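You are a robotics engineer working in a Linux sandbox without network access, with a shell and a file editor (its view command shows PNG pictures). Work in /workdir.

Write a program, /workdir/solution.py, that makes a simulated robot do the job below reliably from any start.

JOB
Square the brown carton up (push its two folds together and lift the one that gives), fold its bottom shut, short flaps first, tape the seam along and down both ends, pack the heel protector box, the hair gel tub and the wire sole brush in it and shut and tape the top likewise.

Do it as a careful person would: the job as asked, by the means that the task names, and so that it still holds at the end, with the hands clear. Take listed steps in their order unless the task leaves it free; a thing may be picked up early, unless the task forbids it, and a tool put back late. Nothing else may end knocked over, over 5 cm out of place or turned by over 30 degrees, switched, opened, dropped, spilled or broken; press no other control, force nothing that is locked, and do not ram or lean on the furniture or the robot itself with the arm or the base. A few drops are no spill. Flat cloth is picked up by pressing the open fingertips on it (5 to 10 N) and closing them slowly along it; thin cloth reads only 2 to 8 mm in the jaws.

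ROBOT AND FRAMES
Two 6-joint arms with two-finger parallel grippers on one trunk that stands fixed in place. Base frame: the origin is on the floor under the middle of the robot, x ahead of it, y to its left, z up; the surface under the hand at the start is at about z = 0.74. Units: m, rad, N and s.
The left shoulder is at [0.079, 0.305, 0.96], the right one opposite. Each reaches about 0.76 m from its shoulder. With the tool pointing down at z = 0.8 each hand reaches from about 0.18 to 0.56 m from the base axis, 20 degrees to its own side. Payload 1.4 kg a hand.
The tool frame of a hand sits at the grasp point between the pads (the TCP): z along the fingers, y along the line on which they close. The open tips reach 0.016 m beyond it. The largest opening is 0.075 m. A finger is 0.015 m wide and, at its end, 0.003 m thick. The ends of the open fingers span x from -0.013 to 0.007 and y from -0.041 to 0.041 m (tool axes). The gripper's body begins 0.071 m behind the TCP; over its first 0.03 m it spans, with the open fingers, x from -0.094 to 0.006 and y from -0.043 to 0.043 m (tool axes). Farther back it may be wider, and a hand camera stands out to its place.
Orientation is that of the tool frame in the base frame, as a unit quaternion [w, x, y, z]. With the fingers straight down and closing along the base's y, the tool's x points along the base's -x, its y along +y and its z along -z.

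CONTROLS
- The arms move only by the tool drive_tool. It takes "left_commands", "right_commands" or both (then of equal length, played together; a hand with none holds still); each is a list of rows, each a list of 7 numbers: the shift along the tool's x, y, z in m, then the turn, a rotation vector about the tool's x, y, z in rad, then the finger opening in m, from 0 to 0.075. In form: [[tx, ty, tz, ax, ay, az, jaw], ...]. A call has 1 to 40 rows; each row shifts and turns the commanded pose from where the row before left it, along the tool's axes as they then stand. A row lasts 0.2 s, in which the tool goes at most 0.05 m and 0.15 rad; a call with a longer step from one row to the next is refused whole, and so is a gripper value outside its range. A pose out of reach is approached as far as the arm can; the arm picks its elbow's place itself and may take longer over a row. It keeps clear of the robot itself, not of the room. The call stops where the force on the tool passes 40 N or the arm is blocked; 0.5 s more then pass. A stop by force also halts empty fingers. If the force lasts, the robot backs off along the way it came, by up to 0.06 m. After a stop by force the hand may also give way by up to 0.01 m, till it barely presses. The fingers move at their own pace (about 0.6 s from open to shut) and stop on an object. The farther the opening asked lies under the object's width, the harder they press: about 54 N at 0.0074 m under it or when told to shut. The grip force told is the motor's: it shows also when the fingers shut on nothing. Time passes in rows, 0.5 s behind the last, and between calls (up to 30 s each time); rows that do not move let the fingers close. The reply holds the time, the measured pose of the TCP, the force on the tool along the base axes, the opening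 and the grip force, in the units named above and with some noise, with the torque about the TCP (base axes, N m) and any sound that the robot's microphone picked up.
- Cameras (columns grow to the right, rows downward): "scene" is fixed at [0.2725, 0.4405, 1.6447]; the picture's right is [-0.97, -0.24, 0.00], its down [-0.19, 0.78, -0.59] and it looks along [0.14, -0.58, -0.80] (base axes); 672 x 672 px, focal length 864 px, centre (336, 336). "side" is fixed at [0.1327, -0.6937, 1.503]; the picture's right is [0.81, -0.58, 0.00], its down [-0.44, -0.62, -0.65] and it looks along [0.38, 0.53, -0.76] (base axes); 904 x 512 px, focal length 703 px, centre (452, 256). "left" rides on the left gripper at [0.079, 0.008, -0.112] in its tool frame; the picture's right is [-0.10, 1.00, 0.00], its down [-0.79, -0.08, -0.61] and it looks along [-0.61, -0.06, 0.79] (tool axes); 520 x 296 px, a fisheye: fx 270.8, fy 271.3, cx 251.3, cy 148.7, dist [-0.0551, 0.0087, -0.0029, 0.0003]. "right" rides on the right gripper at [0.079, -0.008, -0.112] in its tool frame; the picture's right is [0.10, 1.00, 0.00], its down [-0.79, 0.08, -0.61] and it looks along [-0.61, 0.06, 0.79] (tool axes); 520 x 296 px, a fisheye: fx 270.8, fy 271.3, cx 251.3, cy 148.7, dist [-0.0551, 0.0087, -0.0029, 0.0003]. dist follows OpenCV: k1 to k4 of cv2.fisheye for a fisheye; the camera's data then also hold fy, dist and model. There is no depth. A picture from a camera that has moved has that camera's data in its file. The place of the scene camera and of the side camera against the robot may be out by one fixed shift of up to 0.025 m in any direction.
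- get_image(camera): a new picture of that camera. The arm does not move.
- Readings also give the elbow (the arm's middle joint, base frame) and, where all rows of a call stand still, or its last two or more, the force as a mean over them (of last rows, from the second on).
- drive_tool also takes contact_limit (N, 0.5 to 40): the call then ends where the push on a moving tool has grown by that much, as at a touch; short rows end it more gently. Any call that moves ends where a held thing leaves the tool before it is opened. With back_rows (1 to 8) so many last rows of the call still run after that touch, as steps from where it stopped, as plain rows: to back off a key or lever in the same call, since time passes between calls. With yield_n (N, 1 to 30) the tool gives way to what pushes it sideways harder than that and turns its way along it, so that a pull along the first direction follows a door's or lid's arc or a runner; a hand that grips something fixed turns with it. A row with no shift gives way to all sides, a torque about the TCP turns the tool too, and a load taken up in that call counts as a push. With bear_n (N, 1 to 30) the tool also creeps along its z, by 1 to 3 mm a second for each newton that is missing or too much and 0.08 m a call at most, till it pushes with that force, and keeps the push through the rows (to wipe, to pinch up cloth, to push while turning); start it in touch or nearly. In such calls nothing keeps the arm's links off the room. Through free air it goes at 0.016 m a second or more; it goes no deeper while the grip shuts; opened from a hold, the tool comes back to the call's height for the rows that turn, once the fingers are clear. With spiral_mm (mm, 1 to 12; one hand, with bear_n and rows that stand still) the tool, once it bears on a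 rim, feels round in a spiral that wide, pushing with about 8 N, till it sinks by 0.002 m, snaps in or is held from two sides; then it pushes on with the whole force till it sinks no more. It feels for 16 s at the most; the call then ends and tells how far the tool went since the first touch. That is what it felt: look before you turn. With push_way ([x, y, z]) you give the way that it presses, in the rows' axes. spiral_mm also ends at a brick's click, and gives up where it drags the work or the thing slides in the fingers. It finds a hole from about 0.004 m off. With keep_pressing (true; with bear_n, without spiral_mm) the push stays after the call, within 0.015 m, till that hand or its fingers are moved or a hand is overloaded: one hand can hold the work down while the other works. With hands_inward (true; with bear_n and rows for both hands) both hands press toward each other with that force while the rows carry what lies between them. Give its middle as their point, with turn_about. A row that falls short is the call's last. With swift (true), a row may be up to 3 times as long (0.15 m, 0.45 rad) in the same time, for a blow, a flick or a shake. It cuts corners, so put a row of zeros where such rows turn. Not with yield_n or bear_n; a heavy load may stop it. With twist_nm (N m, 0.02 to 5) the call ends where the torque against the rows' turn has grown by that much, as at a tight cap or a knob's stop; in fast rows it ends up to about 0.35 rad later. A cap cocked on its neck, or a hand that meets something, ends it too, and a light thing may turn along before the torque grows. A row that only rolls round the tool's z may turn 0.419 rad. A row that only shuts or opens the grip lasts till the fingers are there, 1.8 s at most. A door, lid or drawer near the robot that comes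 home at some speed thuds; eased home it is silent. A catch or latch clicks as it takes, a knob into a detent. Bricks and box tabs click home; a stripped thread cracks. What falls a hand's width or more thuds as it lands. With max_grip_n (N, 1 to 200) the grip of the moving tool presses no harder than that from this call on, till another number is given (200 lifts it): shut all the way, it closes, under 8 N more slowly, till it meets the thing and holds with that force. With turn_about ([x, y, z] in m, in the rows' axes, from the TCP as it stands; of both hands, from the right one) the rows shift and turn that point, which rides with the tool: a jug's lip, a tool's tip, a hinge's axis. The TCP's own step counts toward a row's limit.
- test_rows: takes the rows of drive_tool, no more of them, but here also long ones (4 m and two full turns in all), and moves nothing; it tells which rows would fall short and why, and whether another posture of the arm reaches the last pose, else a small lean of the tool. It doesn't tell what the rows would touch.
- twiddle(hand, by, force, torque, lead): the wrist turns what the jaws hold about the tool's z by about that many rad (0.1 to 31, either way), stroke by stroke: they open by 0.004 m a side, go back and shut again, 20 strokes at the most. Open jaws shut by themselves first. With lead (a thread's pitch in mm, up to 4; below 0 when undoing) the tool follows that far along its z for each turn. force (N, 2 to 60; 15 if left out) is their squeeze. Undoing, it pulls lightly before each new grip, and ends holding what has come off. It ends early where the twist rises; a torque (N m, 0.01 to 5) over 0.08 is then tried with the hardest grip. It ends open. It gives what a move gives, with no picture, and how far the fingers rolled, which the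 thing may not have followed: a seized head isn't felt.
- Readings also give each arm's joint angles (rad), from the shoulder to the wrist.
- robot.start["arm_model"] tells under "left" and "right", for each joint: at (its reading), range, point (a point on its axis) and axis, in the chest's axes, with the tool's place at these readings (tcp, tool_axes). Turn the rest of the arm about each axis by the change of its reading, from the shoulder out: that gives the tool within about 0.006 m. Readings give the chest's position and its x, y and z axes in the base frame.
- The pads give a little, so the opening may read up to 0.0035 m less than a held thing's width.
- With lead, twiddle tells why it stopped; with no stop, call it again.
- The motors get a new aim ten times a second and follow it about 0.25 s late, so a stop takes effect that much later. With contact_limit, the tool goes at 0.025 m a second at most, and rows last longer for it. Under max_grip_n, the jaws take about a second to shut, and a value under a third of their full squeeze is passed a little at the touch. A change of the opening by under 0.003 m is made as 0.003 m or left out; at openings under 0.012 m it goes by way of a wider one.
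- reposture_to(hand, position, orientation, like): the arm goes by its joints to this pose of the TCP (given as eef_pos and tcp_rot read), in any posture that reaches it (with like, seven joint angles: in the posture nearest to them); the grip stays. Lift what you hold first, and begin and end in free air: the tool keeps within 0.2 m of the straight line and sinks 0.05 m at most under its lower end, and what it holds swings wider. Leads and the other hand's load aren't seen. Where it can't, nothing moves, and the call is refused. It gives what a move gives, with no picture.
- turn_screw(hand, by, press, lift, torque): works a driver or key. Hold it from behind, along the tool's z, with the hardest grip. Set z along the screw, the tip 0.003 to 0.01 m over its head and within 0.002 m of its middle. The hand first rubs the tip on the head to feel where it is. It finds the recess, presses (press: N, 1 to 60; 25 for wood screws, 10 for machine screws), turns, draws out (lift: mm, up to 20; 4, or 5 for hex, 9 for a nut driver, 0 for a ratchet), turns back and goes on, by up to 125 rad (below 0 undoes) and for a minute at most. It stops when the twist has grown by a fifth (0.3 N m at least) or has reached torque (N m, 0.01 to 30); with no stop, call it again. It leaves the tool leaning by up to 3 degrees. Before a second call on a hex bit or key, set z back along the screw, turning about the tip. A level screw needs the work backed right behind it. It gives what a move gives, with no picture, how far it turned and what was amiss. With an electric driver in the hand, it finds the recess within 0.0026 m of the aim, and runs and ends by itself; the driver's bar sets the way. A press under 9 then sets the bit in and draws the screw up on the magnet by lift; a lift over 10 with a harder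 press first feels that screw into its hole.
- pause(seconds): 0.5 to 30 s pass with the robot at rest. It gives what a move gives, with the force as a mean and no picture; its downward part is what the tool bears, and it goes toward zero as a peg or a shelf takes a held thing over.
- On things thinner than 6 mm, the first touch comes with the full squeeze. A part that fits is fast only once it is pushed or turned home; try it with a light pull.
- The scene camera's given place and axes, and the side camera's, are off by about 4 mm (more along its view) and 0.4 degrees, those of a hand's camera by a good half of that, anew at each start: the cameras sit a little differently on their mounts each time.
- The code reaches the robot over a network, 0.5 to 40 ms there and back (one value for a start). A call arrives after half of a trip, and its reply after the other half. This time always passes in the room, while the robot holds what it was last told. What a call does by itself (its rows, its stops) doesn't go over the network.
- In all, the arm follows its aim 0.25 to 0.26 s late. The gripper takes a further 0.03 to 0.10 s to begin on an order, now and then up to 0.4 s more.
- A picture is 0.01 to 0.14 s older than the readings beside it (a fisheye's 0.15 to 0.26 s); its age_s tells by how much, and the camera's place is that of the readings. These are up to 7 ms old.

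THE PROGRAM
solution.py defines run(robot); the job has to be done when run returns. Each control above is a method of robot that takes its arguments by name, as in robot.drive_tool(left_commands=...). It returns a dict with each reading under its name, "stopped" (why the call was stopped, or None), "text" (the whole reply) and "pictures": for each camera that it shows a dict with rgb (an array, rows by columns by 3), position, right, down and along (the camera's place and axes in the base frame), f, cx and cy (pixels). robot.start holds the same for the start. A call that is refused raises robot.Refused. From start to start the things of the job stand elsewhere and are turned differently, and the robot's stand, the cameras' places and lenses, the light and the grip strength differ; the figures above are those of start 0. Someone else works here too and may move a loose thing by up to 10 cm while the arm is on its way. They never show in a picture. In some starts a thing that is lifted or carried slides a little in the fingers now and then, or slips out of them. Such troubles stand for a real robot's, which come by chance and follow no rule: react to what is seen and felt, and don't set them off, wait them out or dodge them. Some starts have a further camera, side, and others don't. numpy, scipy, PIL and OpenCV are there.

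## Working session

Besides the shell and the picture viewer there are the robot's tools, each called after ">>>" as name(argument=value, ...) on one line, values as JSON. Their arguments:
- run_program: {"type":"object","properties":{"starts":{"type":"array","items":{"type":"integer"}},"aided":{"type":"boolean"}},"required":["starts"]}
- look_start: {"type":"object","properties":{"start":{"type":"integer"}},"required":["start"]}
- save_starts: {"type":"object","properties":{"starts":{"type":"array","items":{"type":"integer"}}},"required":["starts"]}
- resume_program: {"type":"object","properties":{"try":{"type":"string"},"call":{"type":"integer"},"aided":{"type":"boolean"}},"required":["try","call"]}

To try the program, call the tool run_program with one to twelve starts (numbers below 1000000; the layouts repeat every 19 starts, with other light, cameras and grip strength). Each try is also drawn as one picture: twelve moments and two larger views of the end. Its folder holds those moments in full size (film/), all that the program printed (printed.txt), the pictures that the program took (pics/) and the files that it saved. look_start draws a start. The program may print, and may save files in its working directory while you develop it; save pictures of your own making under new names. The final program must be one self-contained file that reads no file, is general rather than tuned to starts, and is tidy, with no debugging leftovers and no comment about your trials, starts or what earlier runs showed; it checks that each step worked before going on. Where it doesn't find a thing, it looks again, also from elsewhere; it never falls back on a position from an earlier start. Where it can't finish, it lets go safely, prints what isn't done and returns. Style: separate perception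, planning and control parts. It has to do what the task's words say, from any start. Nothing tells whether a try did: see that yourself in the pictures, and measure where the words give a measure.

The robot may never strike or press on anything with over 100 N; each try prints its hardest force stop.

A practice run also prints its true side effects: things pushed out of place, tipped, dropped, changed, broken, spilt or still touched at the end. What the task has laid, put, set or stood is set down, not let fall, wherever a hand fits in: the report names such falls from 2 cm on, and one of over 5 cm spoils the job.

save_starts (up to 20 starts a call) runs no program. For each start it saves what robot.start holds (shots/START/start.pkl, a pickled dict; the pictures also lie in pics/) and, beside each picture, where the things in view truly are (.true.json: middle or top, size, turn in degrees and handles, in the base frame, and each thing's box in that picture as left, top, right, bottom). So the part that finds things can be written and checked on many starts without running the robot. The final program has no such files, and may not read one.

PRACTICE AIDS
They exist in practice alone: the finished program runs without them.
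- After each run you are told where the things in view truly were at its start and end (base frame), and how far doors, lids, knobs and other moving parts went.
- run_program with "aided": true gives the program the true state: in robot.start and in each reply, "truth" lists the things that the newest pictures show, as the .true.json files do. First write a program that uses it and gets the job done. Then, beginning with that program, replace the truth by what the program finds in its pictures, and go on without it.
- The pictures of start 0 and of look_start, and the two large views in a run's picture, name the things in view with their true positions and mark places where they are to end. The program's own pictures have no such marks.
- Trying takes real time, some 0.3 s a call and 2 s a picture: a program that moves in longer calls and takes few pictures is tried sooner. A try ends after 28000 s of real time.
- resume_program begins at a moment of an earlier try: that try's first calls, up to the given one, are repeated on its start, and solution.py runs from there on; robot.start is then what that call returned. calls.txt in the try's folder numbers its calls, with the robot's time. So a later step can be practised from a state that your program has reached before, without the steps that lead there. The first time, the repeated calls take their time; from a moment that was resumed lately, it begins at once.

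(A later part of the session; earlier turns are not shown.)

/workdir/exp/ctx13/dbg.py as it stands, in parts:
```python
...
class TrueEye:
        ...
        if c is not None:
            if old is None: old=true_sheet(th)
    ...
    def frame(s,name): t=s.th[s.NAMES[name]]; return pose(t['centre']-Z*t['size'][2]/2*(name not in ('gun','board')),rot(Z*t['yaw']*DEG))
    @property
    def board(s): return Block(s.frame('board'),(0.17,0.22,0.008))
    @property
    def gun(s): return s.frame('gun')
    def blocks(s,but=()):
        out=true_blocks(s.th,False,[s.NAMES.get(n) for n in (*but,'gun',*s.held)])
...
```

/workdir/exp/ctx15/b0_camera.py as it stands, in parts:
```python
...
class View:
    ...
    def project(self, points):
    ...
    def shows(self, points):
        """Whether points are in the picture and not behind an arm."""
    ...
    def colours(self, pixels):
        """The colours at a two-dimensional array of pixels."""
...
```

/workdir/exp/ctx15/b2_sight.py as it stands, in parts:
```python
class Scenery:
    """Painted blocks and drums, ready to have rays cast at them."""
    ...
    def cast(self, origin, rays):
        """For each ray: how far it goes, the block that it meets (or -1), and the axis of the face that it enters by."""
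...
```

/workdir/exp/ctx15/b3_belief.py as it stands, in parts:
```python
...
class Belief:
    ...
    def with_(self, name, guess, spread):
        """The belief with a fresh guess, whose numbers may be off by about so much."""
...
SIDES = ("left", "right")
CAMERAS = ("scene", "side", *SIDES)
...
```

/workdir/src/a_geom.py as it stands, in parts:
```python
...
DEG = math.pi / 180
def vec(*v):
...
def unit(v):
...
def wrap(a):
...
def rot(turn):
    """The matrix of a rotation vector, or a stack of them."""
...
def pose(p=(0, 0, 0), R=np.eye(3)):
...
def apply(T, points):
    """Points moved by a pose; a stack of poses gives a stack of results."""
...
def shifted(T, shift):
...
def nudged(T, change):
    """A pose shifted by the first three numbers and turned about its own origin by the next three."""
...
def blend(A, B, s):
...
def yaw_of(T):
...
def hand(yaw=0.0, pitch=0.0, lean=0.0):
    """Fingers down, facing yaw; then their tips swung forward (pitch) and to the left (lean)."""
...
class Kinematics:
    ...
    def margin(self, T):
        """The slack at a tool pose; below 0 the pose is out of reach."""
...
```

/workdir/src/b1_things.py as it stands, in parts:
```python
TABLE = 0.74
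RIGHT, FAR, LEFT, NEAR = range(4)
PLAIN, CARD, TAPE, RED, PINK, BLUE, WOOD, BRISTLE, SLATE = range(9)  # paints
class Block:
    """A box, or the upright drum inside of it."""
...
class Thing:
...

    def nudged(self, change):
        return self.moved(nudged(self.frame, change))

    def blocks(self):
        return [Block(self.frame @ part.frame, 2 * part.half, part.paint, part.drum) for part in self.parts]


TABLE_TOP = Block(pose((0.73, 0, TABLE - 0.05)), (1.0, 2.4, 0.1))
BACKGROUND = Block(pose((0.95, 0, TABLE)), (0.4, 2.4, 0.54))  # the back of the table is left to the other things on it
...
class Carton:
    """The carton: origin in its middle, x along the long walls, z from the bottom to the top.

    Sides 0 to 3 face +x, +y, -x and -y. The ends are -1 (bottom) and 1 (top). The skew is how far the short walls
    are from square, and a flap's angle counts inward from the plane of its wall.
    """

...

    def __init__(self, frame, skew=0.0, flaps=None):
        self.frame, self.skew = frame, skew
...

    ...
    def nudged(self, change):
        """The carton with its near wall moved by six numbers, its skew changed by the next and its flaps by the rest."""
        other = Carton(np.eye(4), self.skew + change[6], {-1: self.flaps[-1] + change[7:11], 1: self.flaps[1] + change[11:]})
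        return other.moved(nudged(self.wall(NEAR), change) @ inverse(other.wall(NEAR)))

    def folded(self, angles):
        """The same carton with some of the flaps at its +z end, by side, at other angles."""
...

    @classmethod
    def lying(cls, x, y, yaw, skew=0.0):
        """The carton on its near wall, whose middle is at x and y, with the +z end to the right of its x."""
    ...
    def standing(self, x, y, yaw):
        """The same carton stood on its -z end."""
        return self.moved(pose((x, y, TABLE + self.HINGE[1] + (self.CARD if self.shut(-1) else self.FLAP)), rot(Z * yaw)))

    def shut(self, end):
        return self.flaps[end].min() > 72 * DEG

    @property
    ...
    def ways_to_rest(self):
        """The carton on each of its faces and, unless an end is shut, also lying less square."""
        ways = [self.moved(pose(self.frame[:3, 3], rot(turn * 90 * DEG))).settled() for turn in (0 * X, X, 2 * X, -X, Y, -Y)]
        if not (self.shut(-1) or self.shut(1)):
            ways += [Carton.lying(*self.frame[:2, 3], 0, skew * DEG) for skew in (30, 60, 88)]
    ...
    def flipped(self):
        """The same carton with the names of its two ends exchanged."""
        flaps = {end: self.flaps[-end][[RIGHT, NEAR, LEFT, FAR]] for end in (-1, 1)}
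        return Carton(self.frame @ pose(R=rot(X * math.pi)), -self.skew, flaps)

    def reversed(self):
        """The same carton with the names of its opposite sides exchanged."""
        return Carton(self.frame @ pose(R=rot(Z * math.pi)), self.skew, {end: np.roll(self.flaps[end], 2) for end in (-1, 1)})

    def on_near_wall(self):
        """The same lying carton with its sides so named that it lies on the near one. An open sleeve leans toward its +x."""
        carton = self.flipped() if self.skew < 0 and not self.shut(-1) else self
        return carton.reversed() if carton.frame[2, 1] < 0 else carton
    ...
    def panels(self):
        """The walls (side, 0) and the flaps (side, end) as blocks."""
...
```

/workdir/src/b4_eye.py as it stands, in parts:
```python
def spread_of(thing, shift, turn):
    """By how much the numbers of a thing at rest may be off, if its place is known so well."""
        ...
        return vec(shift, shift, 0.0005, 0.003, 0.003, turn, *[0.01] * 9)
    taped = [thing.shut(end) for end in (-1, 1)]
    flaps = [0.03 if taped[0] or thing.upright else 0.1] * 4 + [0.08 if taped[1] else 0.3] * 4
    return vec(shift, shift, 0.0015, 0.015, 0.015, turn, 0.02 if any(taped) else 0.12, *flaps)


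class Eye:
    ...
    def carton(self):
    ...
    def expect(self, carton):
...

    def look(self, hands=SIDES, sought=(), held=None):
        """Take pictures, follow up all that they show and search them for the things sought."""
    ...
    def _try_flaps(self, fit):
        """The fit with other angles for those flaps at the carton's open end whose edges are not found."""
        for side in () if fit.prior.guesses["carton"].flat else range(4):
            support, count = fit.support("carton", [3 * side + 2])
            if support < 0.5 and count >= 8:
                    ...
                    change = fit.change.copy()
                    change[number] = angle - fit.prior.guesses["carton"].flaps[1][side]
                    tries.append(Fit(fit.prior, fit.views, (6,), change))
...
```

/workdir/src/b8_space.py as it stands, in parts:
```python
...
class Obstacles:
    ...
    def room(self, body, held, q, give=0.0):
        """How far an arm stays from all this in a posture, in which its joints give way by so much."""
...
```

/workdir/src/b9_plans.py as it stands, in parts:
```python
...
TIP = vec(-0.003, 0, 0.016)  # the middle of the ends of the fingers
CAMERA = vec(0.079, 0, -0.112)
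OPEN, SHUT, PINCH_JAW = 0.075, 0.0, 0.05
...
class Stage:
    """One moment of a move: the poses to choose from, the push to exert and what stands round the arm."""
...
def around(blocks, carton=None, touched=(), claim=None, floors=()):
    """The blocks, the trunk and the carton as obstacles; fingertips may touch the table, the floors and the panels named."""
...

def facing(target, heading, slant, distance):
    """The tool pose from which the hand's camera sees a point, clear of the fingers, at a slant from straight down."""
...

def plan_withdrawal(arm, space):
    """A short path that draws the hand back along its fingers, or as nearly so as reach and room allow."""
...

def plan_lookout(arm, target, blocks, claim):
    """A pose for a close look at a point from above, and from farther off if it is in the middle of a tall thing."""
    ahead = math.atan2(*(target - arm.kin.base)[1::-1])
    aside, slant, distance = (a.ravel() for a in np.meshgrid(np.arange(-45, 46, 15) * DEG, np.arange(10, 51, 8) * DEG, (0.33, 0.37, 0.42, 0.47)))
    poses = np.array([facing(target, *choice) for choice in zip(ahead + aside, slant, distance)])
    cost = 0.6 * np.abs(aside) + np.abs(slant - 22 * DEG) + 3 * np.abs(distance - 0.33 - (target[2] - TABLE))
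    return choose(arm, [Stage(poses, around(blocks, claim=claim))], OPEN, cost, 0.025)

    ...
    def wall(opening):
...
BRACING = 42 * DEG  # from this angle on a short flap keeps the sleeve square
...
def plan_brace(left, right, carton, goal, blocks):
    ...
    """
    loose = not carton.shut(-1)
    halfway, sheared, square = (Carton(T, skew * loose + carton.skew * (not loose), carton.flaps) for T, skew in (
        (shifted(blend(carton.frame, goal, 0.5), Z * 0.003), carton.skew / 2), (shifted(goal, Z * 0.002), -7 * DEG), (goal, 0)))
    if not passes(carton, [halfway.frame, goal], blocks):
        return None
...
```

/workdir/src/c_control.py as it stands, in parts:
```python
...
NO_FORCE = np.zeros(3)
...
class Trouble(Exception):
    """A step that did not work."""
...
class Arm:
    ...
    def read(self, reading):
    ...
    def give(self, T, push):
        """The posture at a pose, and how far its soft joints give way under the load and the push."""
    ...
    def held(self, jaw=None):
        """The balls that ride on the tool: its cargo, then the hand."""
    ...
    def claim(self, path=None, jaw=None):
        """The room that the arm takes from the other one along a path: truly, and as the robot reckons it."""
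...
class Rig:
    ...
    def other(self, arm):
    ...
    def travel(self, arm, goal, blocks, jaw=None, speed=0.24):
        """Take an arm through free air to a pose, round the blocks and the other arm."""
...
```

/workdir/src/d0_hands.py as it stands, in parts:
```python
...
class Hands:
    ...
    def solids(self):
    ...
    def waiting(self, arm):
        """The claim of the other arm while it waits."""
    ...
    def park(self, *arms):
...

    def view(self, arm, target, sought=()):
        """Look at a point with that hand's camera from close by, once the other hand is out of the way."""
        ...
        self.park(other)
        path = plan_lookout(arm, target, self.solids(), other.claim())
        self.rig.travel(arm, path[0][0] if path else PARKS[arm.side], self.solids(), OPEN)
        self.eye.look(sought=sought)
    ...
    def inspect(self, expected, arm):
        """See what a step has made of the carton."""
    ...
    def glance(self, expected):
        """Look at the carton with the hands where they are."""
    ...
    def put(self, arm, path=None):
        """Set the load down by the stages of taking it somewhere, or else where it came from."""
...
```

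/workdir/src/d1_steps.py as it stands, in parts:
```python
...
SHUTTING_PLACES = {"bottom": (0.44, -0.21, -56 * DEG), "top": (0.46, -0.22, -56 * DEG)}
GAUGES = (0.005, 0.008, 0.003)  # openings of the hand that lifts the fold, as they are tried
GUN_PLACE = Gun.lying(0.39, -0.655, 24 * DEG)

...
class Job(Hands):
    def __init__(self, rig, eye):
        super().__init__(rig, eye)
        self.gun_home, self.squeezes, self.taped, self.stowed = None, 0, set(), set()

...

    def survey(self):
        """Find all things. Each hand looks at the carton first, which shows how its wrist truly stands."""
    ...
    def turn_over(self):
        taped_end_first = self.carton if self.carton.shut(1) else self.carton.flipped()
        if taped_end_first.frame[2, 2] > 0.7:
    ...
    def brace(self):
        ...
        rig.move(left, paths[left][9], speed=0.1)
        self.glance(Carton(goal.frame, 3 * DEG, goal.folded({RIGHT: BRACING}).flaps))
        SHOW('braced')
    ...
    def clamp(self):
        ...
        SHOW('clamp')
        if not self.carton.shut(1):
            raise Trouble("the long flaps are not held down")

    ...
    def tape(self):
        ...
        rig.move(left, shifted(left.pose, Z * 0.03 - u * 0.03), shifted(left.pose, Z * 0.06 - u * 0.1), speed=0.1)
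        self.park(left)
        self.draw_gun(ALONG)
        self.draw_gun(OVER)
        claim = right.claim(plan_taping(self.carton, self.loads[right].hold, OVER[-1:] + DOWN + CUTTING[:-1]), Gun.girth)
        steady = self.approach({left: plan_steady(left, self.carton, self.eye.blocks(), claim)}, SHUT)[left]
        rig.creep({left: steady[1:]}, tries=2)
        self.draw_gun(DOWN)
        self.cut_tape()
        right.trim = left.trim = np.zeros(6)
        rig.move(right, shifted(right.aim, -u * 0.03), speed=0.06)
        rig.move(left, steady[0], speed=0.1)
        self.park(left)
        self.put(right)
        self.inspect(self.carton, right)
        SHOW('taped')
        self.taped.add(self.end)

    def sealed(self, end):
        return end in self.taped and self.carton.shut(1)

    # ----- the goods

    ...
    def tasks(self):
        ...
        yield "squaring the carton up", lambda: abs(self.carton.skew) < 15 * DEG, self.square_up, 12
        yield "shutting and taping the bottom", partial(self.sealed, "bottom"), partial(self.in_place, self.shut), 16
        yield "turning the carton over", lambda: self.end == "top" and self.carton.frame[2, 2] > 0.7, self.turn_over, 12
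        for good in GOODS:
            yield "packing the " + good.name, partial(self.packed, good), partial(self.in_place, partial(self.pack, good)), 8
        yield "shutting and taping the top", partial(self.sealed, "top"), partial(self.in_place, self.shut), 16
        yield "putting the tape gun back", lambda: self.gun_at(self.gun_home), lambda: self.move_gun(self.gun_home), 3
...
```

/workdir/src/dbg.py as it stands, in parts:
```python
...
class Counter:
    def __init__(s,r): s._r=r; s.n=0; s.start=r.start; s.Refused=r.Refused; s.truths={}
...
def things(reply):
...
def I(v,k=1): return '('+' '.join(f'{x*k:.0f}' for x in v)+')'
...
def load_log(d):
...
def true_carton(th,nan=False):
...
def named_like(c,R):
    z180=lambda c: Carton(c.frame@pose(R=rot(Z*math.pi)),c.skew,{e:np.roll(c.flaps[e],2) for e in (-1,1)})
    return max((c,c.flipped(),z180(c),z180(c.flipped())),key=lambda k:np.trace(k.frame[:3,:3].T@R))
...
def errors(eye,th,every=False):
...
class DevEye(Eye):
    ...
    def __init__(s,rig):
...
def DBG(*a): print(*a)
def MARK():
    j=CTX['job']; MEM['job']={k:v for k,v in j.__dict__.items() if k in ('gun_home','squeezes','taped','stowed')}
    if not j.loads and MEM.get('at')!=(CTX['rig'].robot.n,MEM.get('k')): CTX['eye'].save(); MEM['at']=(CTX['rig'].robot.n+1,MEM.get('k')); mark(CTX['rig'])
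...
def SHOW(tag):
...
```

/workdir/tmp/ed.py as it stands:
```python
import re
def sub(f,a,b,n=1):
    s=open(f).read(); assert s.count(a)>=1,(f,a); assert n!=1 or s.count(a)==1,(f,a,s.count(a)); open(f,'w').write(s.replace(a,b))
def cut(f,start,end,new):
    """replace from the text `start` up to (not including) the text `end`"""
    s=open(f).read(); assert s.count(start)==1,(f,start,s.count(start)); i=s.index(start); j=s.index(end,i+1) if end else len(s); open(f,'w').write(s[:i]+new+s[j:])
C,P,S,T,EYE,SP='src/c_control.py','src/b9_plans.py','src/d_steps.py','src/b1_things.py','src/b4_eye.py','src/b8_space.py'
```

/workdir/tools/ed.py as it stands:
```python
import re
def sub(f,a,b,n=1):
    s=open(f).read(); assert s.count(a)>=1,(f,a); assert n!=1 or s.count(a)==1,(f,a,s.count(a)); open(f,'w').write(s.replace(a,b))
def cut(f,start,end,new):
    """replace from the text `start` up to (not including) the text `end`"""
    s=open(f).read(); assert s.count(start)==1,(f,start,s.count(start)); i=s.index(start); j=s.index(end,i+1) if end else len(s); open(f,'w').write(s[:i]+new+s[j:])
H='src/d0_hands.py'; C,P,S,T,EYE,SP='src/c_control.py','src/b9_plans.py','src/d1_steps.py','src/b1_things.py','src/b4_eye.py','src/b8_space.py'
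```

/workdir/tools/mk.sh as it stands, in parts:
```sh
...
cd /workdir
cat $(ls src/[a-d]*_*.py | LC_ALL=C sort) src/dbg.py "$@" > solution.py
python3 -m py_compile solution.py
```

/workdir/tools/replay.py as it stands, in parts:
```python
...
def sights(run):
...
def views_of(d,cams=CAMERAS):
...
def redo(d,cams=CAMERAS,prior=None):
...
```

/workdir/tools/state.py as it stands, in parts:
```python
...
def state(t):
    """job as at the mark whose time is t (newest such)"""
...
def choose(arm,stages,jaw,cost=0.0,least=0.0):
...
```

View /workdir/tmp/a.png

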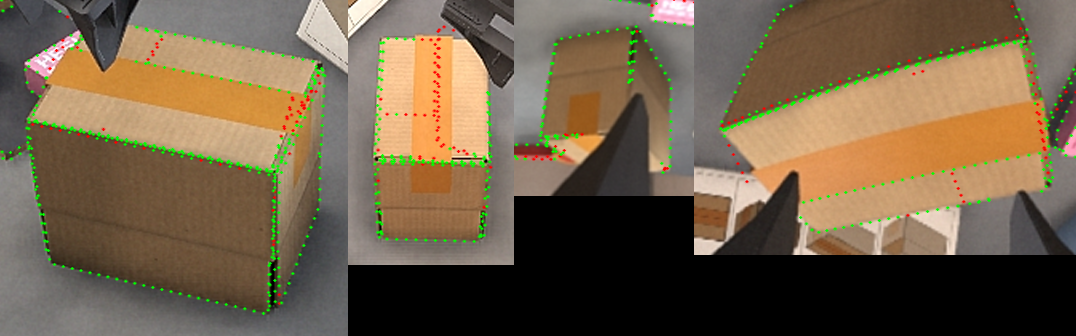

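```bash
cd /workdir && cat > tmp/e.py <<'E'
exec(open('tools/ed.py').read())
sub(T,'''    are from square, and a flap's angle counts inward from the plane of its wall.
''','''    are from square, a flap's angle counts inward from the plane of its wall, and taped lists the ends that are so.
''')
cut(T,'''    def __init__(self, frame, skew=0.0, flaps=None):''','''    def nudged(self, change):
        """The carton with its near''','''    def __init__(self, frame, skew=0.0, flaps=None, taped=()):
        self.frame, self.skew, self.taped = frame, skew, tuple(taped)
        self.flaps = {end: np.zeros(4) if flaps is None else np.array(flaps[end], float) for end in (-1, 1)}

    def moved(self, frame):
        return Carton(frame, self.skew, self.flaps, self.taped)

''')
sub(T,'''        other = Carton(np.eye(4), self.skew + change[6], {-1: self.flaps[-1] + change[7:11], 1: self.flaps[1] + change[11:]})
''','''        other = Carton(np.eye(4), self.skew + change[6], {-1: self.flaps[-1] + change[7:11], 1: self.flaps[1] + change[11:]}, self.taped)
''')
sub(T,'''    @classmethod
    def lying(cls, x, y, yaw, skew=0.0):''','''    def sheared(self, frame, skew):
        """The same carton at another place and, unless tape keeps it square, at another skew."""
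        return Carton(frame, self.skew if self.taped else skew, self.flaps, self.taped)

    def with_tape(self):
        """The same carton with its +z end shut and taped."""
        return Carton(self.frame, self.skew, {**self.flaps, 1: [90 * DEG] * 4}, (*self.taped, 1))

    def way_of_tape(self):
        """Frames on the seam of the +z end and down both end walls: x along the tape, z outward."""
        top, end = self.HINGE[1] + self.CARD, self.LENGTH / 2 + self.CARD
        return [self.frame @ pose((x, 0, top)) for x in (-0.07, 0, 0.07)] + [
            self.frame @ pose((end * sign, 0, top - 0.026), rot(Y * sign * 90 * DEG)) for sign in (-1, 1)]

    @classmethod
    def lying(cls, x, y, yaw, skew=0.0):''')
sub(T,'(self.CARD if self.shut(-1) else self.FLAP)','(self.CARD if -1 in self.taped else self.FLAP)')
sub(T,'''    def shut(self, end):
        return self.flaps[end].min() > 72 * DEG
''','''    @property
    def shut(self):
        """Whether all flaps of the +z end are down."""
        return self.flaps[1].min() > 72 * DEG
''')
sub(T,"if not (self.shut(-1) or self.shut(1)):","if not self.taped:")
sub(T,"unless an end is shut, also","unless an end is taped, also")
sub(T,"-self.skew, flaps)","-self.skew, flaps, [-end for end in self.taped])")
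sub(T,"for end in (-1, 1)})\n\n    def on_near","for end in (-1, 1)}, self.taped)\n\n    def on_near")
sub(T,"self.skew < 0 and not self.shut(-1)","self.skew < 0 and not self.taped")
sub(T,'''    def blocks(self):
        return list(self.panels().values())
''','''    def blocks(self):
        """The panels, and over each taped seam a patch of card that hides it."""
        return [*self.panels().values(), *(Block(self.frame @ pose(Z * end * (self.HINGE[1] + self.CARD)), (self.LENGTH, 0.07, 0.002), CARD)
                                           for end in self.taped)]
''')
sub(EYE,'''    taped = [thing.shut(end) for end in (-1, 1)]
    flaps = [0.03 if taped[0] or thing.upright else 0.1] * 4 + [0.08 if taped[1] else 0.3] * 4
    return vec(shift, shift, 0.0015, 0.015, 0.015, turn, 0.02 if any(taped) else 0.12, *flaps)
''','''    loose = {-1: 0.03 if thing.upright else 0.1, 1: 0.08 if thing.shut else 0.3}
    flaps = np.repeat([0.002 if end in thing.taped else loose[end] for end in (-1, 1)], 4)
    return vec(shift, shift, 0.0015, 0.015, 0.015, turn, 0.03 if thing.taped else 0.12, *flaps)
''')
sub(EYE,'''        for side in () if fit.prior.guesses["carton"].flat else range(4):
''','''        carton = fit.prior.guesses["carton"]
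        for side in () if carton.flat or 1 in carton.taped else range(4):
''')
sub(EYE,'''change[number] = angle - fit.prior.guesses["carton"].flaps[1][side]''','''change[number] = angle - carton.flaps[1][side]''')
sub(EYE,'''    def look(self, hands=SIDES''','''    def tint(self, frame):
        """How much deeper in colour the carton is at a frame's origin than to either side of it; None if no picture shows that."""
        points = apply(frame, np.array([(x, y, 0) for y in (-0.052, 0.052, -0.006, 0.006) for x in (-0.008, 0, 0.008)]))
        scenery, tints = Scenery([block for thing in self.belief.things().values() for block in thing.blocks()]), []
        for view in self.fit.views:
            sight = points - view.place
            shown = view.shows(points) & (scenery.cast(view.place, unit(sight))[0] > np.linalg.norm(sight, axis=1) - 0.006)
            shown = shown.reshape(4, 3).all(1)
            if shown[:2].any() and shown[2:].all() and unit(sight[-1]) @ frame[:3, 2] < -0.25:
                logs = np.log(view.colours(view.project(points.reshape(4, 3, 3))) + 8).mean(1)
                tint = logs[:, 0] - logs[:, 2]
                tints.append(tint[2:].min() - tint[:2][shown[:2]].min())
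        return max(tints, default=None)

    def look(self, hands=SIDES''')
sub(P,'''    loose = not carton.shut(-1)
    halfway, sheared, square = (Carton(T, skew * loose + carton.skew * (not loose), carton.flaps) for T, skew in (
        (shifted(blend(carton.frame, goal, 0.5), Z * 0.003), carton.skew / 2), (shifted(goal, Z * 0.002), -7 * DEG), (goal, 0)))
''','''    halfway = carton.sheared(shifted(blend(carton.frame, goal, 0.5), Z * 0.003), carton.skew / 2)
    sheared, square = carton.sheared(shifted(goal, Z * 0.002), -7 * DEG), carton.sheared(goal, 0)
''')
sub(P,'''def plan_lookout(arm, target, blocks, claim):
    """A pose for a close look at a point from above, and from farther off if it is in the middle of a tall thing."""
    ahead = math.atan2(*(target - arm.kin.base)[1::-1])
    aside, slant, distance = (a.ravel() for a in np.meshgrid(np.arange(-45, 46, 15) * DEG, np.arange(10, 51, 8) * DEG, (0.33, 0.37, 0.42, 0.47)))
    poses = np.array([facing(target, *choice) for choice in zip(ahead + aside, slant, distance)])
    cost = 0.6 * np.abs(aside) + np.abs(slant - 22 * DEG) + 3 * np.abs(distance - 0.33 - (target[2] - TABLE))
''','''def plan_lookout(arm, target, blocks, claim, wall=None):
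    """A pose for a close look at a point: from above, or at a slant if the point is on a wall with that normal."""
    ahead, best = (target - arm.kin.base, 22 * DEG) if wall is None else (-wall, 50 * DEG)
    aside, slant, distance = (a.ravel() for a in np.meshgrid(np.arange(-45, 46, 15) * DEG, best + np.arange(-12, 29, 8) * DEG, (0.33, 0.37, 0.42, 0.47)))
    poses = np.array([facing(target, *choice) for choice in zip(math.atan2(ahead[1], ahead[0]) + aside, slant, distance)])
    cost = 0.6 * np.abs(aside) + np.abs(slant - best) + 3 * np.abs(distance - 0.33 - (target[2] - TABLE))
''')
sub(H,'''    def view(self, arm, target, sought=()):''','''    def view(self, arm, target, sought=(), wall=None):''')
sub(H,"self.solids(), other.claim())\n        self.rig.travel(arm, path[0][0] if","self.solids(), other.claim(), wall)\n        self.rig.travel(arm, path[0][0] if")
sub(S,'''self.gun_home, self.squeezes, self.taped, self.stowed = None, 0, set(), set()''','''self.gun_home, self.squeezes, self.stowed = None, 0, set()''')
cut(S,'''    @property
    def end(self):''','''    def survey(self):''','''    @property
    def place(self):
        return SHUTTING_PLACES["top" if self.carton.taped else "bottom"]

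''')
sub(S,"self.carton if self.carton.shut(1) else self.carton.flipped()","self.carton if 1 in self.carton.taped else self.carton.flipped()")
sub(S,"self.glance(Carton(goal.frame, 3 * DEG, goal.folded({RIGHT: BRACING}).flaps))","self.glance(goal.sheared(goal.frame, 3 * DEG).folded({RIGHT: BRACING}))")
sub(S,"        if not self.carton.shut(1):\n","        if not self.carton.shut:\n")
cut(S,'''        self.park(left)
        self.put(right)
''','''    # ----- the goods''','''        self.park(left)
        self.eye.expect(self.carton.with_tape())
        self.put(right)
        self.check_tape()
        SHOW('taped')

    def check_tape(self):
        """See that the tape lies along the seam and down both ends."""
        self.inspect(self.carton, self.right)
        tints = [self.eye.tint(frame) for frame in self.carton.way_of_tape()]
        for leg, arm in zip((-2, -1), self.rig.arms):
            frame = self.carton.way_of_tape()[leg]
            if (tints[leg] or 0) < TAPE_TINT:
                self.view(arm, frame[:3, 3], wall=frame[:3, 2])
                tints[leg] = self.eye.tint(self.carton.way_of_tape()[leg])
        DBG('tints', [t and round(t, 2) for t in tints])
        if any(tint < TAPE_TINT for tint in tints if tint is not None):
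            self.eye.expect(Carton(self.carton.frame, self.carton.skew, self.carton.flaps, set(self.carton.taped) - {1}))
            raise Trouble("the tape does not lie all along the seam and down both ends")

''')
sub(S,'''GUN_PLACE = ''','''TAPE_TINT = 0.15  # tape is at least so much deeper in colour than the card
GUN_PLACE = ''')
sub(S,'partial(self.sealed, "bottom")','lambda: len(self.carton.taped) == 1')
sub(S,'partial(self.sealed, "top")','lambda: len(self.carton.taped) == 2')
sub(S,'lambda: self.end == "top" and self.carton.frame[2, 2] > 0.7','lambda: -1 in self.carton.taped and self.carton.frame[2, 2] > 0.7')
sub('src/dbg.py',"('gun_home','squeezes','taped','stowed')","('gun_home','squeezes','stowed','places')")
sub('src/dbg.py',"MEM={}\n","""MEM={}
Carton.taped=()
import builtins
def print(*a,**k):
    if os.path.exists('/workdir/tools') and os.getcwd()=='/workdir': return builtins.print(*a,**k)
    with open('dev.txt','a') as f: builtins.print(*a,**k,file=f)
""")
sub('src/dbg.py',"z180=lambda c: Carton(c.frame@pose(R=rot(Z*math.pi)),c.skew,{e:np.roll(c.flaps[e],2) for e in (-1,1)})","z180=lambda c: c.reversed()")
E
python3 tmp/e.py; grep -n "shut(" src/*.py tools/dry.py | grep -v "def shut"
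cat > tmp/v.py <<'E'
exec(open('/workdir/tools/replay.py').read().split("if __name__")[0])
L=sights('094_start7')
for d in L:
    if round(d['t']) in (270,306,411,420):
        pr=d['prior']; c=pr.guesses['carton']
        if d['t']>400: c=c.with_tape(); pr=pr.with_('carton',c,spread_of(c,.015,.12))
        for cams in (CAMERAS,('scene',),('side',),('left',),('right',)):
            if not views_of(d,cams): continue
            eye=redo(d,cams,pr)
            print(round(d['t']),cams,errors(eye,d['truth'],True)[:60],[t if t is None else round(float(t),2) for t in map(eye.tint,eye.carton.way_of_tape())])
j=state(422.8)
for c in (j.carton, j.carton.with_tape().flipped().standing(*SHUTTING_PLACES['top']).with_tape()):
  for leg,arm in zip((-2,-1),j.rig.arms):
    f=c.way_of_tape()[leg]; p=plan_lookout(arm,f[:3,3],j.solids(),j.waiting(arm),f[:3,2]); print(arm.side,p and (I(p[0][0][:3,3],1000),unit(apply(p[0][0],CAMERA)-f[:3,3])@f[:3,2],arm.note))
E
python3 tmp/v.py
```

```text
270 ('scene', 'side', 'left', 'right')  tub(0 -1 0)0[0.47 26] brush(1 -1 0)0[0.60 70] board(0 0 0)0 [0.11, None, None, -0.04, None]
270 ('scene',)  tub(0 -1 0)0[0.00 0] brush(1 -1 0)0[0.47 2] board(0 0 0)0[0 [None, None, None, None, None]
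270 ('side',)  tub(0 -2 0)0[0.67 8] brush(1 -1 0)0[0.67 52] board(0 0 0)0[ [None, None, None, None, None]
270 ('left',)  tub(0 -1 0)0[0.00 0] brush(1 -1 0)0[0.00 0] board(0 0 0)0[0 [0.11, None, None, -0.04, None]
270 ('right',)  tub(1 0 0)0[0.40 18] brush(2 -1 0)0[0.48 15] board(0 0 0)0[ [None, None, None, None, None]
306 ('scene', 'side', 'left', 'right')  tub(0 0 0)0[0.67 59] brush(1 0 0)0[0.64 83] box(1 -1 0)0[0. [None, -0.03, -0.02, -0.03, None]
306 ('scene',)  tub(0 0 0)0[0.62 32] brush(1 0 0)0[0.70 31] box(0 -1 0)0[0. [None, -0.04, -0.04, None, None]
306 ('side',)  tub(0 0 0)0[0.72 26] brush(1 0 0)0[0.62 52] box(1 0 0)0[0.5 [None, None, None, None, None]
306 ('left',)  tub(0 0 0)0[0.00 0] brush(1 0 0)0[0.00 0] box(1 0 0)0[0.00  [None, None, None, -0.0, None]
306 ('right',)  tub(0 0 0)0[0.00 0] brush(1 0 0)0[0.00 0] box(1 0 0)0[0.00  [None, None, None, None, None]
411 ('scene', 'side', 'left', 'right')  tub(0 1 0)0[0.65 46] brush(1 1 0)0[0.65 58] board(0 0 0)0[0 [0.73, 0.73, 0.76, 0.6, None]
411 ('scene',)  tub(0 0 0)0[0.65 32] brush(1 1 0)0[0.64 58] board(0 0 0)0[0 [0.73, 0.73, 0.77, None, None]
411 ('side',)  tub(0 1 0)0[0.65 14] brush(1 0 0)0[0.00 0] board(0 0 0)0[0. [0.55, 0.54, 0.54, 0.6, None]
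411 ('right',)  tub(1 0 0)0[0.00 0] brush(1 0 0)0[0.00 0] board(0 1 0)0[0.0 [None, None, None, None, None]
420 ('scene', 'side', 'left', 'right')  tub(0 0 1)0[0.68 96] brush(1 0 0)0[0.54 89] box(0 -1 0)0[0. [0.74, 0.76, 0.78, 0.82, None]
420 ('scene',)  tub(0 0 0)0[0.66 29] brush(1 0 0)0[0.55 21] box(0 -2 0)0[0. [None, 0.77, 0.78, None, None]
420 ('side',)  tub(0 0 0)0[0.67 14] brush(1 0 0)0[0.00 0] box(1 -1 0)0[0.5 [0.54, 0.48, 0.54, 0.6, None]
420 ('left',)  tub(0 0 0)0[0.70 29] brush(0 0 0)0[0.39 27] box(0 -1 0)0[0. [None, None, None, 0.82, None]
420 ('right',)  tub(0 0 0)0[0.66 25] brush(1 0 0)0[0.63 41] box(0 -1 0)0[0. [0.75, 0.56, None, None, None]
left ('(198 62 1107)', np.float64(0.81332019986165), (0.31, 0.104, 0.1308))
right None
left ('(300 18 1041)', np.float64(0.7193398003386512), (0.42, 0.1292, 0.1308))
right None
```

```bash
cd /workdir && cat > tmp/v.py <<'E'
exec(open('/workdir/tools/state.py').read())
j=state(422.8); arm=j.right
for c in (j.carton, j.carton.with_tape().flipped().standing(*SHUTTING_PLACES['top']).with_tape()):
    f=c.way_of_tape()[-1]; t=f[:3,3]; n=f[:3,2]; print(t,n)
    sp=around(j.solids(),claim=j.waiting(arm))
    for hd in (40,50,60,70,80,90):
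        print(hd,[(s,'%.2f'%(-hand(hd*DEG,s*DEG)[:,2]@n),'%.2f'%max(float(arm.margin(facing(t,hd*DEG,s*DEG,d))) for d in (.33,.42)),'%.3f'%sp.room(arm.body,arm.held(OPEN),*arm.give(facing(t,hd*DEG,s*DEG,.37)[None],NO_FORCE))[0]) for s in (30,45,60,75)])
E
python3 tmp/v.py
```

```text
[ 0.4859 -0.2963  0.8801] [ 0.6265 -0.7794 -0.0074]
40 [(30, '0.00', '-0.22', '0.087'), (45, '0.01', '0.19', '0.120'), (60, '0.01', '0.44', '0.125'), (75, '0.02', '0.61', '0.085')]
50 [(30, '0.09', '-0.29', '0.086'), (45, '0.13', '0.08', '0.114'), (60, '0.16', '0.26', '0.118'), (75, '0.19', '0.33', '0.115')]
60 [(30, '0.17', '-0.43', '0.085'), (45, '0.25', '-0.06', '0.103'), (60, '0.31', '0.06', '0.107'), (75, '0.35', '0.05', '0.099')]
70 [(30, '0.25', '-0.49', '0.083'), (45, '0.36', '-0.24', '0.080'), (60, '0.44', '-0.19', '0.086'), (75, '0.50', '-0.27', '0.074')]
80 [(30, '0.32', '-0.87', '0.082'), (45, '0.46', '-0.53', '0.077'), (60, '0.57', '-0.61', '0.065'), (75, '0.63', '-0.73', '0.049')]
90 [(30, '0.38', '-1.28', '0.080'), (45, '0.55', '-1.57', '0.073'), (60, '0.67', '-2.12', '0.061'), (75, '0.75', '-2.89', '0.046')]
[ 0.5179 -0.3059  0.8176] [ 0.5592 -0.829   0.    ]
40 [(30, '0.05', '0.03', '0.097'), (45, '0.07', '0.42', '0.103'), (60, '0.09', '0.70', '0.103'), (75, '0.10', '0.63', '0.058')]
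50 [(30, '0.14', '-0.03', '0.090'), (45, '0.19', '0.30', '0.108'), (60, '0.24', '0.50', '0.110'), (75, '0.27', '0.48', '0.107')]
60 [(30, '0.22', '-0.10', '0.074'), (45, '0.31', '0.16', '0.101'), (60, '0.38', '0.27', '0.101'), (75, '0.42', '0.21', '0.089')]
70 [(30, '0.29', '-0.20', '0.073'), (45, '0.42', '-0.02', '0.084'), (60, '0.51', '-0.00', '0.080'), (75, '0.57', '-0.12', '0.060')]
80 [(30, '0.36', '-0.38', '0.072'), (45, '0.51', '-0.31', '0.066'), (60, '0.62', '-0.46', '0.054'), (75, '0.69', '-1.10', '0.038')]
90 [(30, '0.41', '-0.72', '0.070'), (45, '0.59', '-1.26', '0.063'), (60, '0.72', '-2.22', '0.051'), (75, '0.80', '-3.50', '0.035')]
```

```bash
cd /workdir && cat > tmp/e.py <<'E'
exec(open('tools/ed.py').read())
cut(P,'def facing(target','def plan_withdrawal','''def facing(target, heading, slant, distance, askance):
    """The tool pose from which the hand's camera sees a point, clear of the fingers, at a slant from straight down."""
    turn = hand(heading + askance, slant - 21 * DEG)
    sight = hand(heading, slant)[:, 2]
    return pose(target - sight * distance - turn @ CAMERA, turn)


''')
cut(P,'    ahead, best = (target - arm.kin.base','    return choose(arm, [Stage(poses, around(blocks, claim=claim))], OPEN, cost, 0.025)','''    ahead = math.atan2(*(target - arm.kin.base)[1::-1])
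    heading, best = (ahead, 22 * DEG) if wall is None else (math.atan2(-wall[1], -wall[0]), 50 * DEG)
    aside, slant, distance = (a.ravel() for a in np.meshgrid(np.arange(-45, 46, 15) * DEG, best + np.arange(-12, 29, 8) * DEG, (0.33, 0.37, 0.42, 0.47)))
    askance = np.clip(wrap(ahead - heading), -40 * DEG, 40 * DEG)
    poses = np.array([facing(target, *choice, askance) for choice in zip(heading + aside, slant, distance)])
    cost = 0.6 * np.abs(aside) + np.abs(slant - best) + 3 * np.abs(distance - 0.33 - (target[2] - TABLE))
''')
sub(S,"TAPE_TINT = 0.15","TAPE_TINT = 0.25")
E
python3 tmp/e.py; cat > tmp/v.py <<'E'
exec(open('/workdir/tools/state.py').read())
j=state(422.8)
for c in (j.carton, j.carton.with_tape().flipped().standing(*SHUTTING_PLACES['top']).with_tape()):
  for leg,arm in zip((-2,-1),j.rig.arms):
    f=c.way_of_tape()[leg]; p=plan_lookout(arm,f[:3,3],j.solids(),j.waiting(arm),f[:3,2]); print(arm.side,p and (I(p[0][0][:3,3],1000),unit(apply(p[0][0],CAMERA)-f[:3,3])@f[:3,2],arm.note))
E
python3 tmp/v.py; grep -n "squar\|skew" runs/094_start0/printed.txt | head; python3 - <<'E'
exec(open('/workdir/tools/state.py').read())
for run in ('094_start0','094_start7'):
  L=load_log('runs/'+run); print(run)
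  last=None
  for l in L:
    c=true_carton(l['truth'])
    if c is None: continue
    w=l['truth'].get('brown carton left wall') or l['truth'].get('brown carton right wall')
    s=(round(w['now']) if w else None)
    r=l['right']
    if s is not None and s<176 and l['t']<150 and (last is None or len(last)<26):
        last=(last or [])+[1]
        print(l['t'],s,I(c.frame[:3,3],1000),I(apply(r['pose'],TIP),1000),I(apply(r['aim'],TIP)-apply(r['pose'],TIP),1000),I(r['F']),r['w'])
E
```

```text
left ('(189 56 1107)', np.float64(0.81332019986165), (0.31, 0.0992, 0.1308))
right ('(550 -522 954)', np.float64(0.6901061972063084), (0.26, 0.0658, 0.0658))
left ('(307 23 1041)', np.float64(0.7193398003386512), (0.42, 0.1292, 0.1308))
right ('(565 -524 917)', np.float64(0.6644630243886746), (0.43, 0.0661, 0.0671))
7:<t80.7 c75> [squared] c(470 -267 806) yaw-118 z(-88 47 0) sk17 +(0 1 0 1)
9:   @t136.0 square_up>squeeze>reach>approach the hands cannot get there
12:   @t143.5 square_up>squeeze>reach>approach the hands cannot get there
15:   @t152.2 square_up>squeeze>reach>approach the hands cannot get there
18:   @t161.0 square_up>squeeze>reach>approach the hands cannot get there
21:   @t169.8 square_up>squeeze>reach>approach the hands cannot get there
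094_start0
2.6 2 (464 -325 747) (372 -347 937) (-0 -0 -0) (0 0 0) 0.0749
4.7 2 (464 -325 747) (292 -545 979) (-0 -0 1) (0 2 -2) 0.0749
9.8 2 (464 -325 747) (292 -545 979) (-0 -0 1) (1 -1 0) 0.0749
19.9 2 (464 -325 746) (297 -544 976) (-0 -0 1) (1 -0 0) 0.0749
23.2 2 (464 -325 746) (297 -544 976) (-0 -0 1) (1 -1 0) 0.0749
25.4 2 (464 -325 746) (411 -326 921) (1 -0 1) (-4 0 -1) 0.0749
28.6 2 (464 -325 746) (368 -589 952) (2 -1 2) (-3 2 -2) 0.0749
55.6 2 (464 -325 746) (458 -484 789) (1 -0 -1) (-5 1 -0) 0.0
59.5 2 (464 -325 746) (459 -484 789) (0 -0 -1) (-2 1 0) 0.0
60.3 2 (464 -325 746) (459 -484 789) (0 -0 -1) (-1 2 1) 0.0
61.0 2 (464 -325 746) (459 -484 789) (0 -0 -1) (-3 1 0) 0.0
64.6 2 (464 -325 747) (456 -485 748) (3 1 5) (-6 3 6) 0.0
66.9 2 (445 -297 747) (378 -435 750) (-15 16 3) (5 -4 2) 0.0
68.2 2 (436 -281 747) (347 -403 749) (-12 14 4) (5 -4 4) 0.0
69.2 2 (434 -278 747) (338 -394 749) (-2 4 4) (2 -3 3) 0.0
69.9 2 (434 -278 747) (328 -384 749) (8 -5 4) (-2 0 5) 0.0
72.0 2 (434 -278 747) (334 -388 786) (2 -2 2) (-1 0 0) 0.0
75.6 2 (434 -278 747) (334 -388 787) (2 -1 1) (0 0 -1) 0.0
78.4 2 (434 -278 747) (388 -278 920) (-0 0 3) (-3 -0 -2) 0.0749
82.8 2 (433 -278 746) (415 -466 787) (-0 0 -2) (-2 2 1) 0.0051
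86.2 2 (433 -278 746) (415 -465 787) (-1 0 -2) (-3 2 1) 0.0051
86.9 2 (433 -278 746) (415 -466 787) (-1 0 -2) (-2 2 0) 0.0051
89.7 2 (434 -278 746) (417 -468 742) (-3 2 4) (-4 5 4) 0.0051
91.2 2 (433 -278 746) (417 -445 742) (-1 -4 3) (-6 -4 2) 0.0043
92.5 4 (433 -278 748) (418 -442 747) (-2 -7 1) (2 -17 -1) 0.0039
93.4 6 (433 -278 750) (419 -440 752) (-3 -9 0) (4 -23 -2) 0.0035
094_start7
2.6 2 (373 -271 746) (299 -261 969) (0 0 -0) (-1 -0 -1) 0.0749
5.0 2 (373 -271 746) (293 -545 980) (-1 -1 1) (2 -4 2) 0.0749
9.8 2 (373 -271 746) (293 -546 980) (-0 1 1) (0 1 -0) 0.0749
19.6 2 (373 -271 746) (297 -545 979) (-0 1 1) (-0 1 1) 0.0749
23.9 2 (373 -271 746) (297 -545 979) (-0 1 1) (0 -0 0) 0.0749
26.2 2 (373 -271 746) (323 -277 922) (-1 1 0) (-5 -1 -3) 0.0749
30.8 2 (373 -271 746) (342 -538 948) (1 3 -3) (-3 4 -1) 0.0749
34.6 2 (373 -271 746) (304 -570 822) (-1 -1 -1) (2 -1 2) 0.0749
35.3 2 (373 -271 746) (303 -571 821) (-0 0 -1) (1 0 1) 0.0749
38.0 2 (373 -271 746) (325 -576 756) (2 -0 -1) (-1 1 1) 0.0749
38.7 2 (373 -271 746) (325 -575 754) (1 -1 1) (-1 1 -0) 0.0749
39.8 2 (373 -271 746) (326 -576 754) (1 0 1) (-0 0 -0) 0.0217
41.2 2 (373 -271 746) (325 -574 789) (2 -2 6) (-3 2 -5) 0.0217
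59.0 2 (373 -271 746) (351 -424 786) (-1 -0 2) (5 -3 -1) 0.0
62.5 2 (373 -271 746) (350 -423 786) (-0 -0 2) (0 -1 0) 0.0
63.3 2 (373 -271 746) (350 -423 786) (-0 -0 2) (1 -1 -0) 0.0
66.7 2 (373 -271 746) (349 -425 750) (1 1 3) (0 0 6) 0.0
68.4 2 (396 -269 746) (327 -404 751) (-2 13 3) (1 -4 5) 0.0
69.8 2 (407 -265 746) (320 -388 751) (0 14 3) (1 -6 7) 0.0
70.8 2 (414 -264 746) (318 -377 750) (3 3 3) (1 -2 4) 0.0
71.5 2 (417 -264 746) (317 -374 750) (4 -0 3) (-2 -2 5) 0.0
73.4 2 (417 -264 746) (318 -375 787) (3 1 2) (0 0 -1) 0.0
76.8 2 (417 -264 746) (318 -375 787) (3 1 2) (-0 -1 -1) 0.0
80.3 2 (417 -264 746) (373 -265 918) (0 -0 5) (-0 -0 -1) 0.0749
84.5 2 (417 -264 746) (385 -447 784) (-1 -1 0) (-5 4 2) 0.0056
87.9 2 (417 -264 746) (384 -448 784) (-1 0 0) (-2 1 -1) 0.0056
```

```bash
cd /workdir && python3 - <<'E'
exec(open('/workdir/tools/state.py').read())
for run in ('094_start0','094_start7'):
  L=load_log('runs/'+run); print(run); on=False;n=0
  for l in L:
    c=true_carton(l['truth'])
    if c is None: continue
    w=l['truth'].get('brown carton left wall') or l['truth'].get('brown carton right wall')
    s=(round(w['now']) if w else None); r=l['right']
    on=on or (s or 0)>105
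    if on and n<9:
        n+=1
        if n==1: u=None
        c2=named_like(c,Carton.lying(0,0,-99*DEG).frame[:3,:3]); 
        if n==1: F0=c2.wall(NEAR); R=Carton.lying(*c2.foot).frame[:3,:3]; o=F0[:3,3]
        corner=apply(c2.wall(FAR),(0,0,0))+c2.frame[:3,0]*0.1
        print(l['t'],s,'foot',I((c2.wall(NEAR)[:3,3]-o)@R,1000),'yaw%.0f'%(yaw_of(c2.frame)/DEG),'tip-corner',I((apply(r['pose'],TIP)-corner)@R,1000),'lag',I((apply(r['aim'],TIP)-apply(r['pose'],TIP))@R,1000),'F',I(r['F']@R),'z',I(r['pose'][:3,2]@R,100),'y',I(r['pose'][:3,1]@R,100))
E
```

```text
094_start0
106.4 115 foot (0 0 0) yaw-96 tip-corner (6 -3 -2) lag (2 1 -3) F (1 6 -2) z (-30 -95 4) y (-95 30 7)
107.3 124 foot (0 1 -0) yaw-96 tip-corner (7 -3 -2) lag (-0 -0 -4) F (-0 7 -2) z (-25 -97 4) y (-96 26 6)
108.4 132 foot (0 1 0) yaw-96 tip-corner (7 -4 -1) lag (-3 -4 -4) F (3 8 5) z (-21 -98 4) y (-98 22 5)
109.1 135 foot (0 1 0) yaw-96 tip-corner (7 -4 -1) lag (-7 -9 -5) F (1 12 1) z (-20 -98 4) y (-98 20 4)
110.6 121 foot (-0 1 0) yaw-96 tip-corner (9 -3 -2) lag (2 1 -4) F (-2 3 -1) z (-28 -96 4) y (-96 28 5)
112.0 98 foot (-4 1 -8) yaw-102 tip-corner (8 -3 -1) lag (1 1 -5) F (-2 3 2) z (-36 -93 5) y (-93 36 6)
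113.1 82 foot (1 6 -29) yaw-110 tip-corner (8 -3 -0) lag (3 -1 -4) F (-1 0 3) z (-44 -90 4) y (-90 44 7)
114.1 73 foot (33 -1 -44) yaw-118 tip-corner (-24 53 -9) lag (2 -1 -1) F (-2 -2 7) z (-43 -90 4) y (-90 44 7)
116.9 73 foot (33 -1 -44) yaw-118 tip-corner (-24 53 -9) lag (3 -1 -1) F (-0 -0 2) z (-43 -90 4) y (-90 44 7)
094_start7
108.8 119 foot (0 0 0) yaw-101 tip-corner (6 -1 -2) lag (5 4 1) F (2 6 -0) z (-31 -95 4) y (-94 31 14)
109.7 129 foot (-0 -0 -0) yaw-101 tip-corner (9 -1 -1) lag (2 5 0) F (-1 4 3) z (-25 -97 4) y (-96 26 14)
110.6 135 foot (6 0 -0) yaw-100 tip-corner (7 -1 -0) lag (-8 -0 -0) F (2 8 3) z (-18 -98 3) y (-97 19 14)
111.3 135 foot (6 0 -0) yaw-100 tip-corner (6 -1 -0) lag (-17 -10 -0) F (3 14 -0) z (-17 -99 3) y (-98 17 14)
112.8 124 foot (6 0 -0) yaw-101 tip-corner (16 -7 0) lag (-10 10 -1) F (-1 -3 1) z (-23 -97 5) y (-96 23 14)
114.2 101 foot (-4 0 -1) yaw-100 tip-corner (12 -5 0) lag (-2 6 -0) F (0 -1 4) z (-34 -94 5) y (-93 35 13)
115.3 83 foot (-4 0 -1) yaw-100 tip-corner (3 9 0) lag (2 -1 1) F (-0 -1 3) z (-42 -90 6) y (-89 43 13)
116.2 83 foot (-4 -0 -1) yaw-100 tip-corner (21 47 1) lag (3 1 -0) F (-1 -2 2) z (-43 -90 7) y (-89 43 13)
119.0 83 foot (-4 -0 -1) yaw-100 tip-corner (21 47 0) lag (3 1 -0) F (-1 -0 0) z (-43 -90 7) y (-89 43 13)
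```

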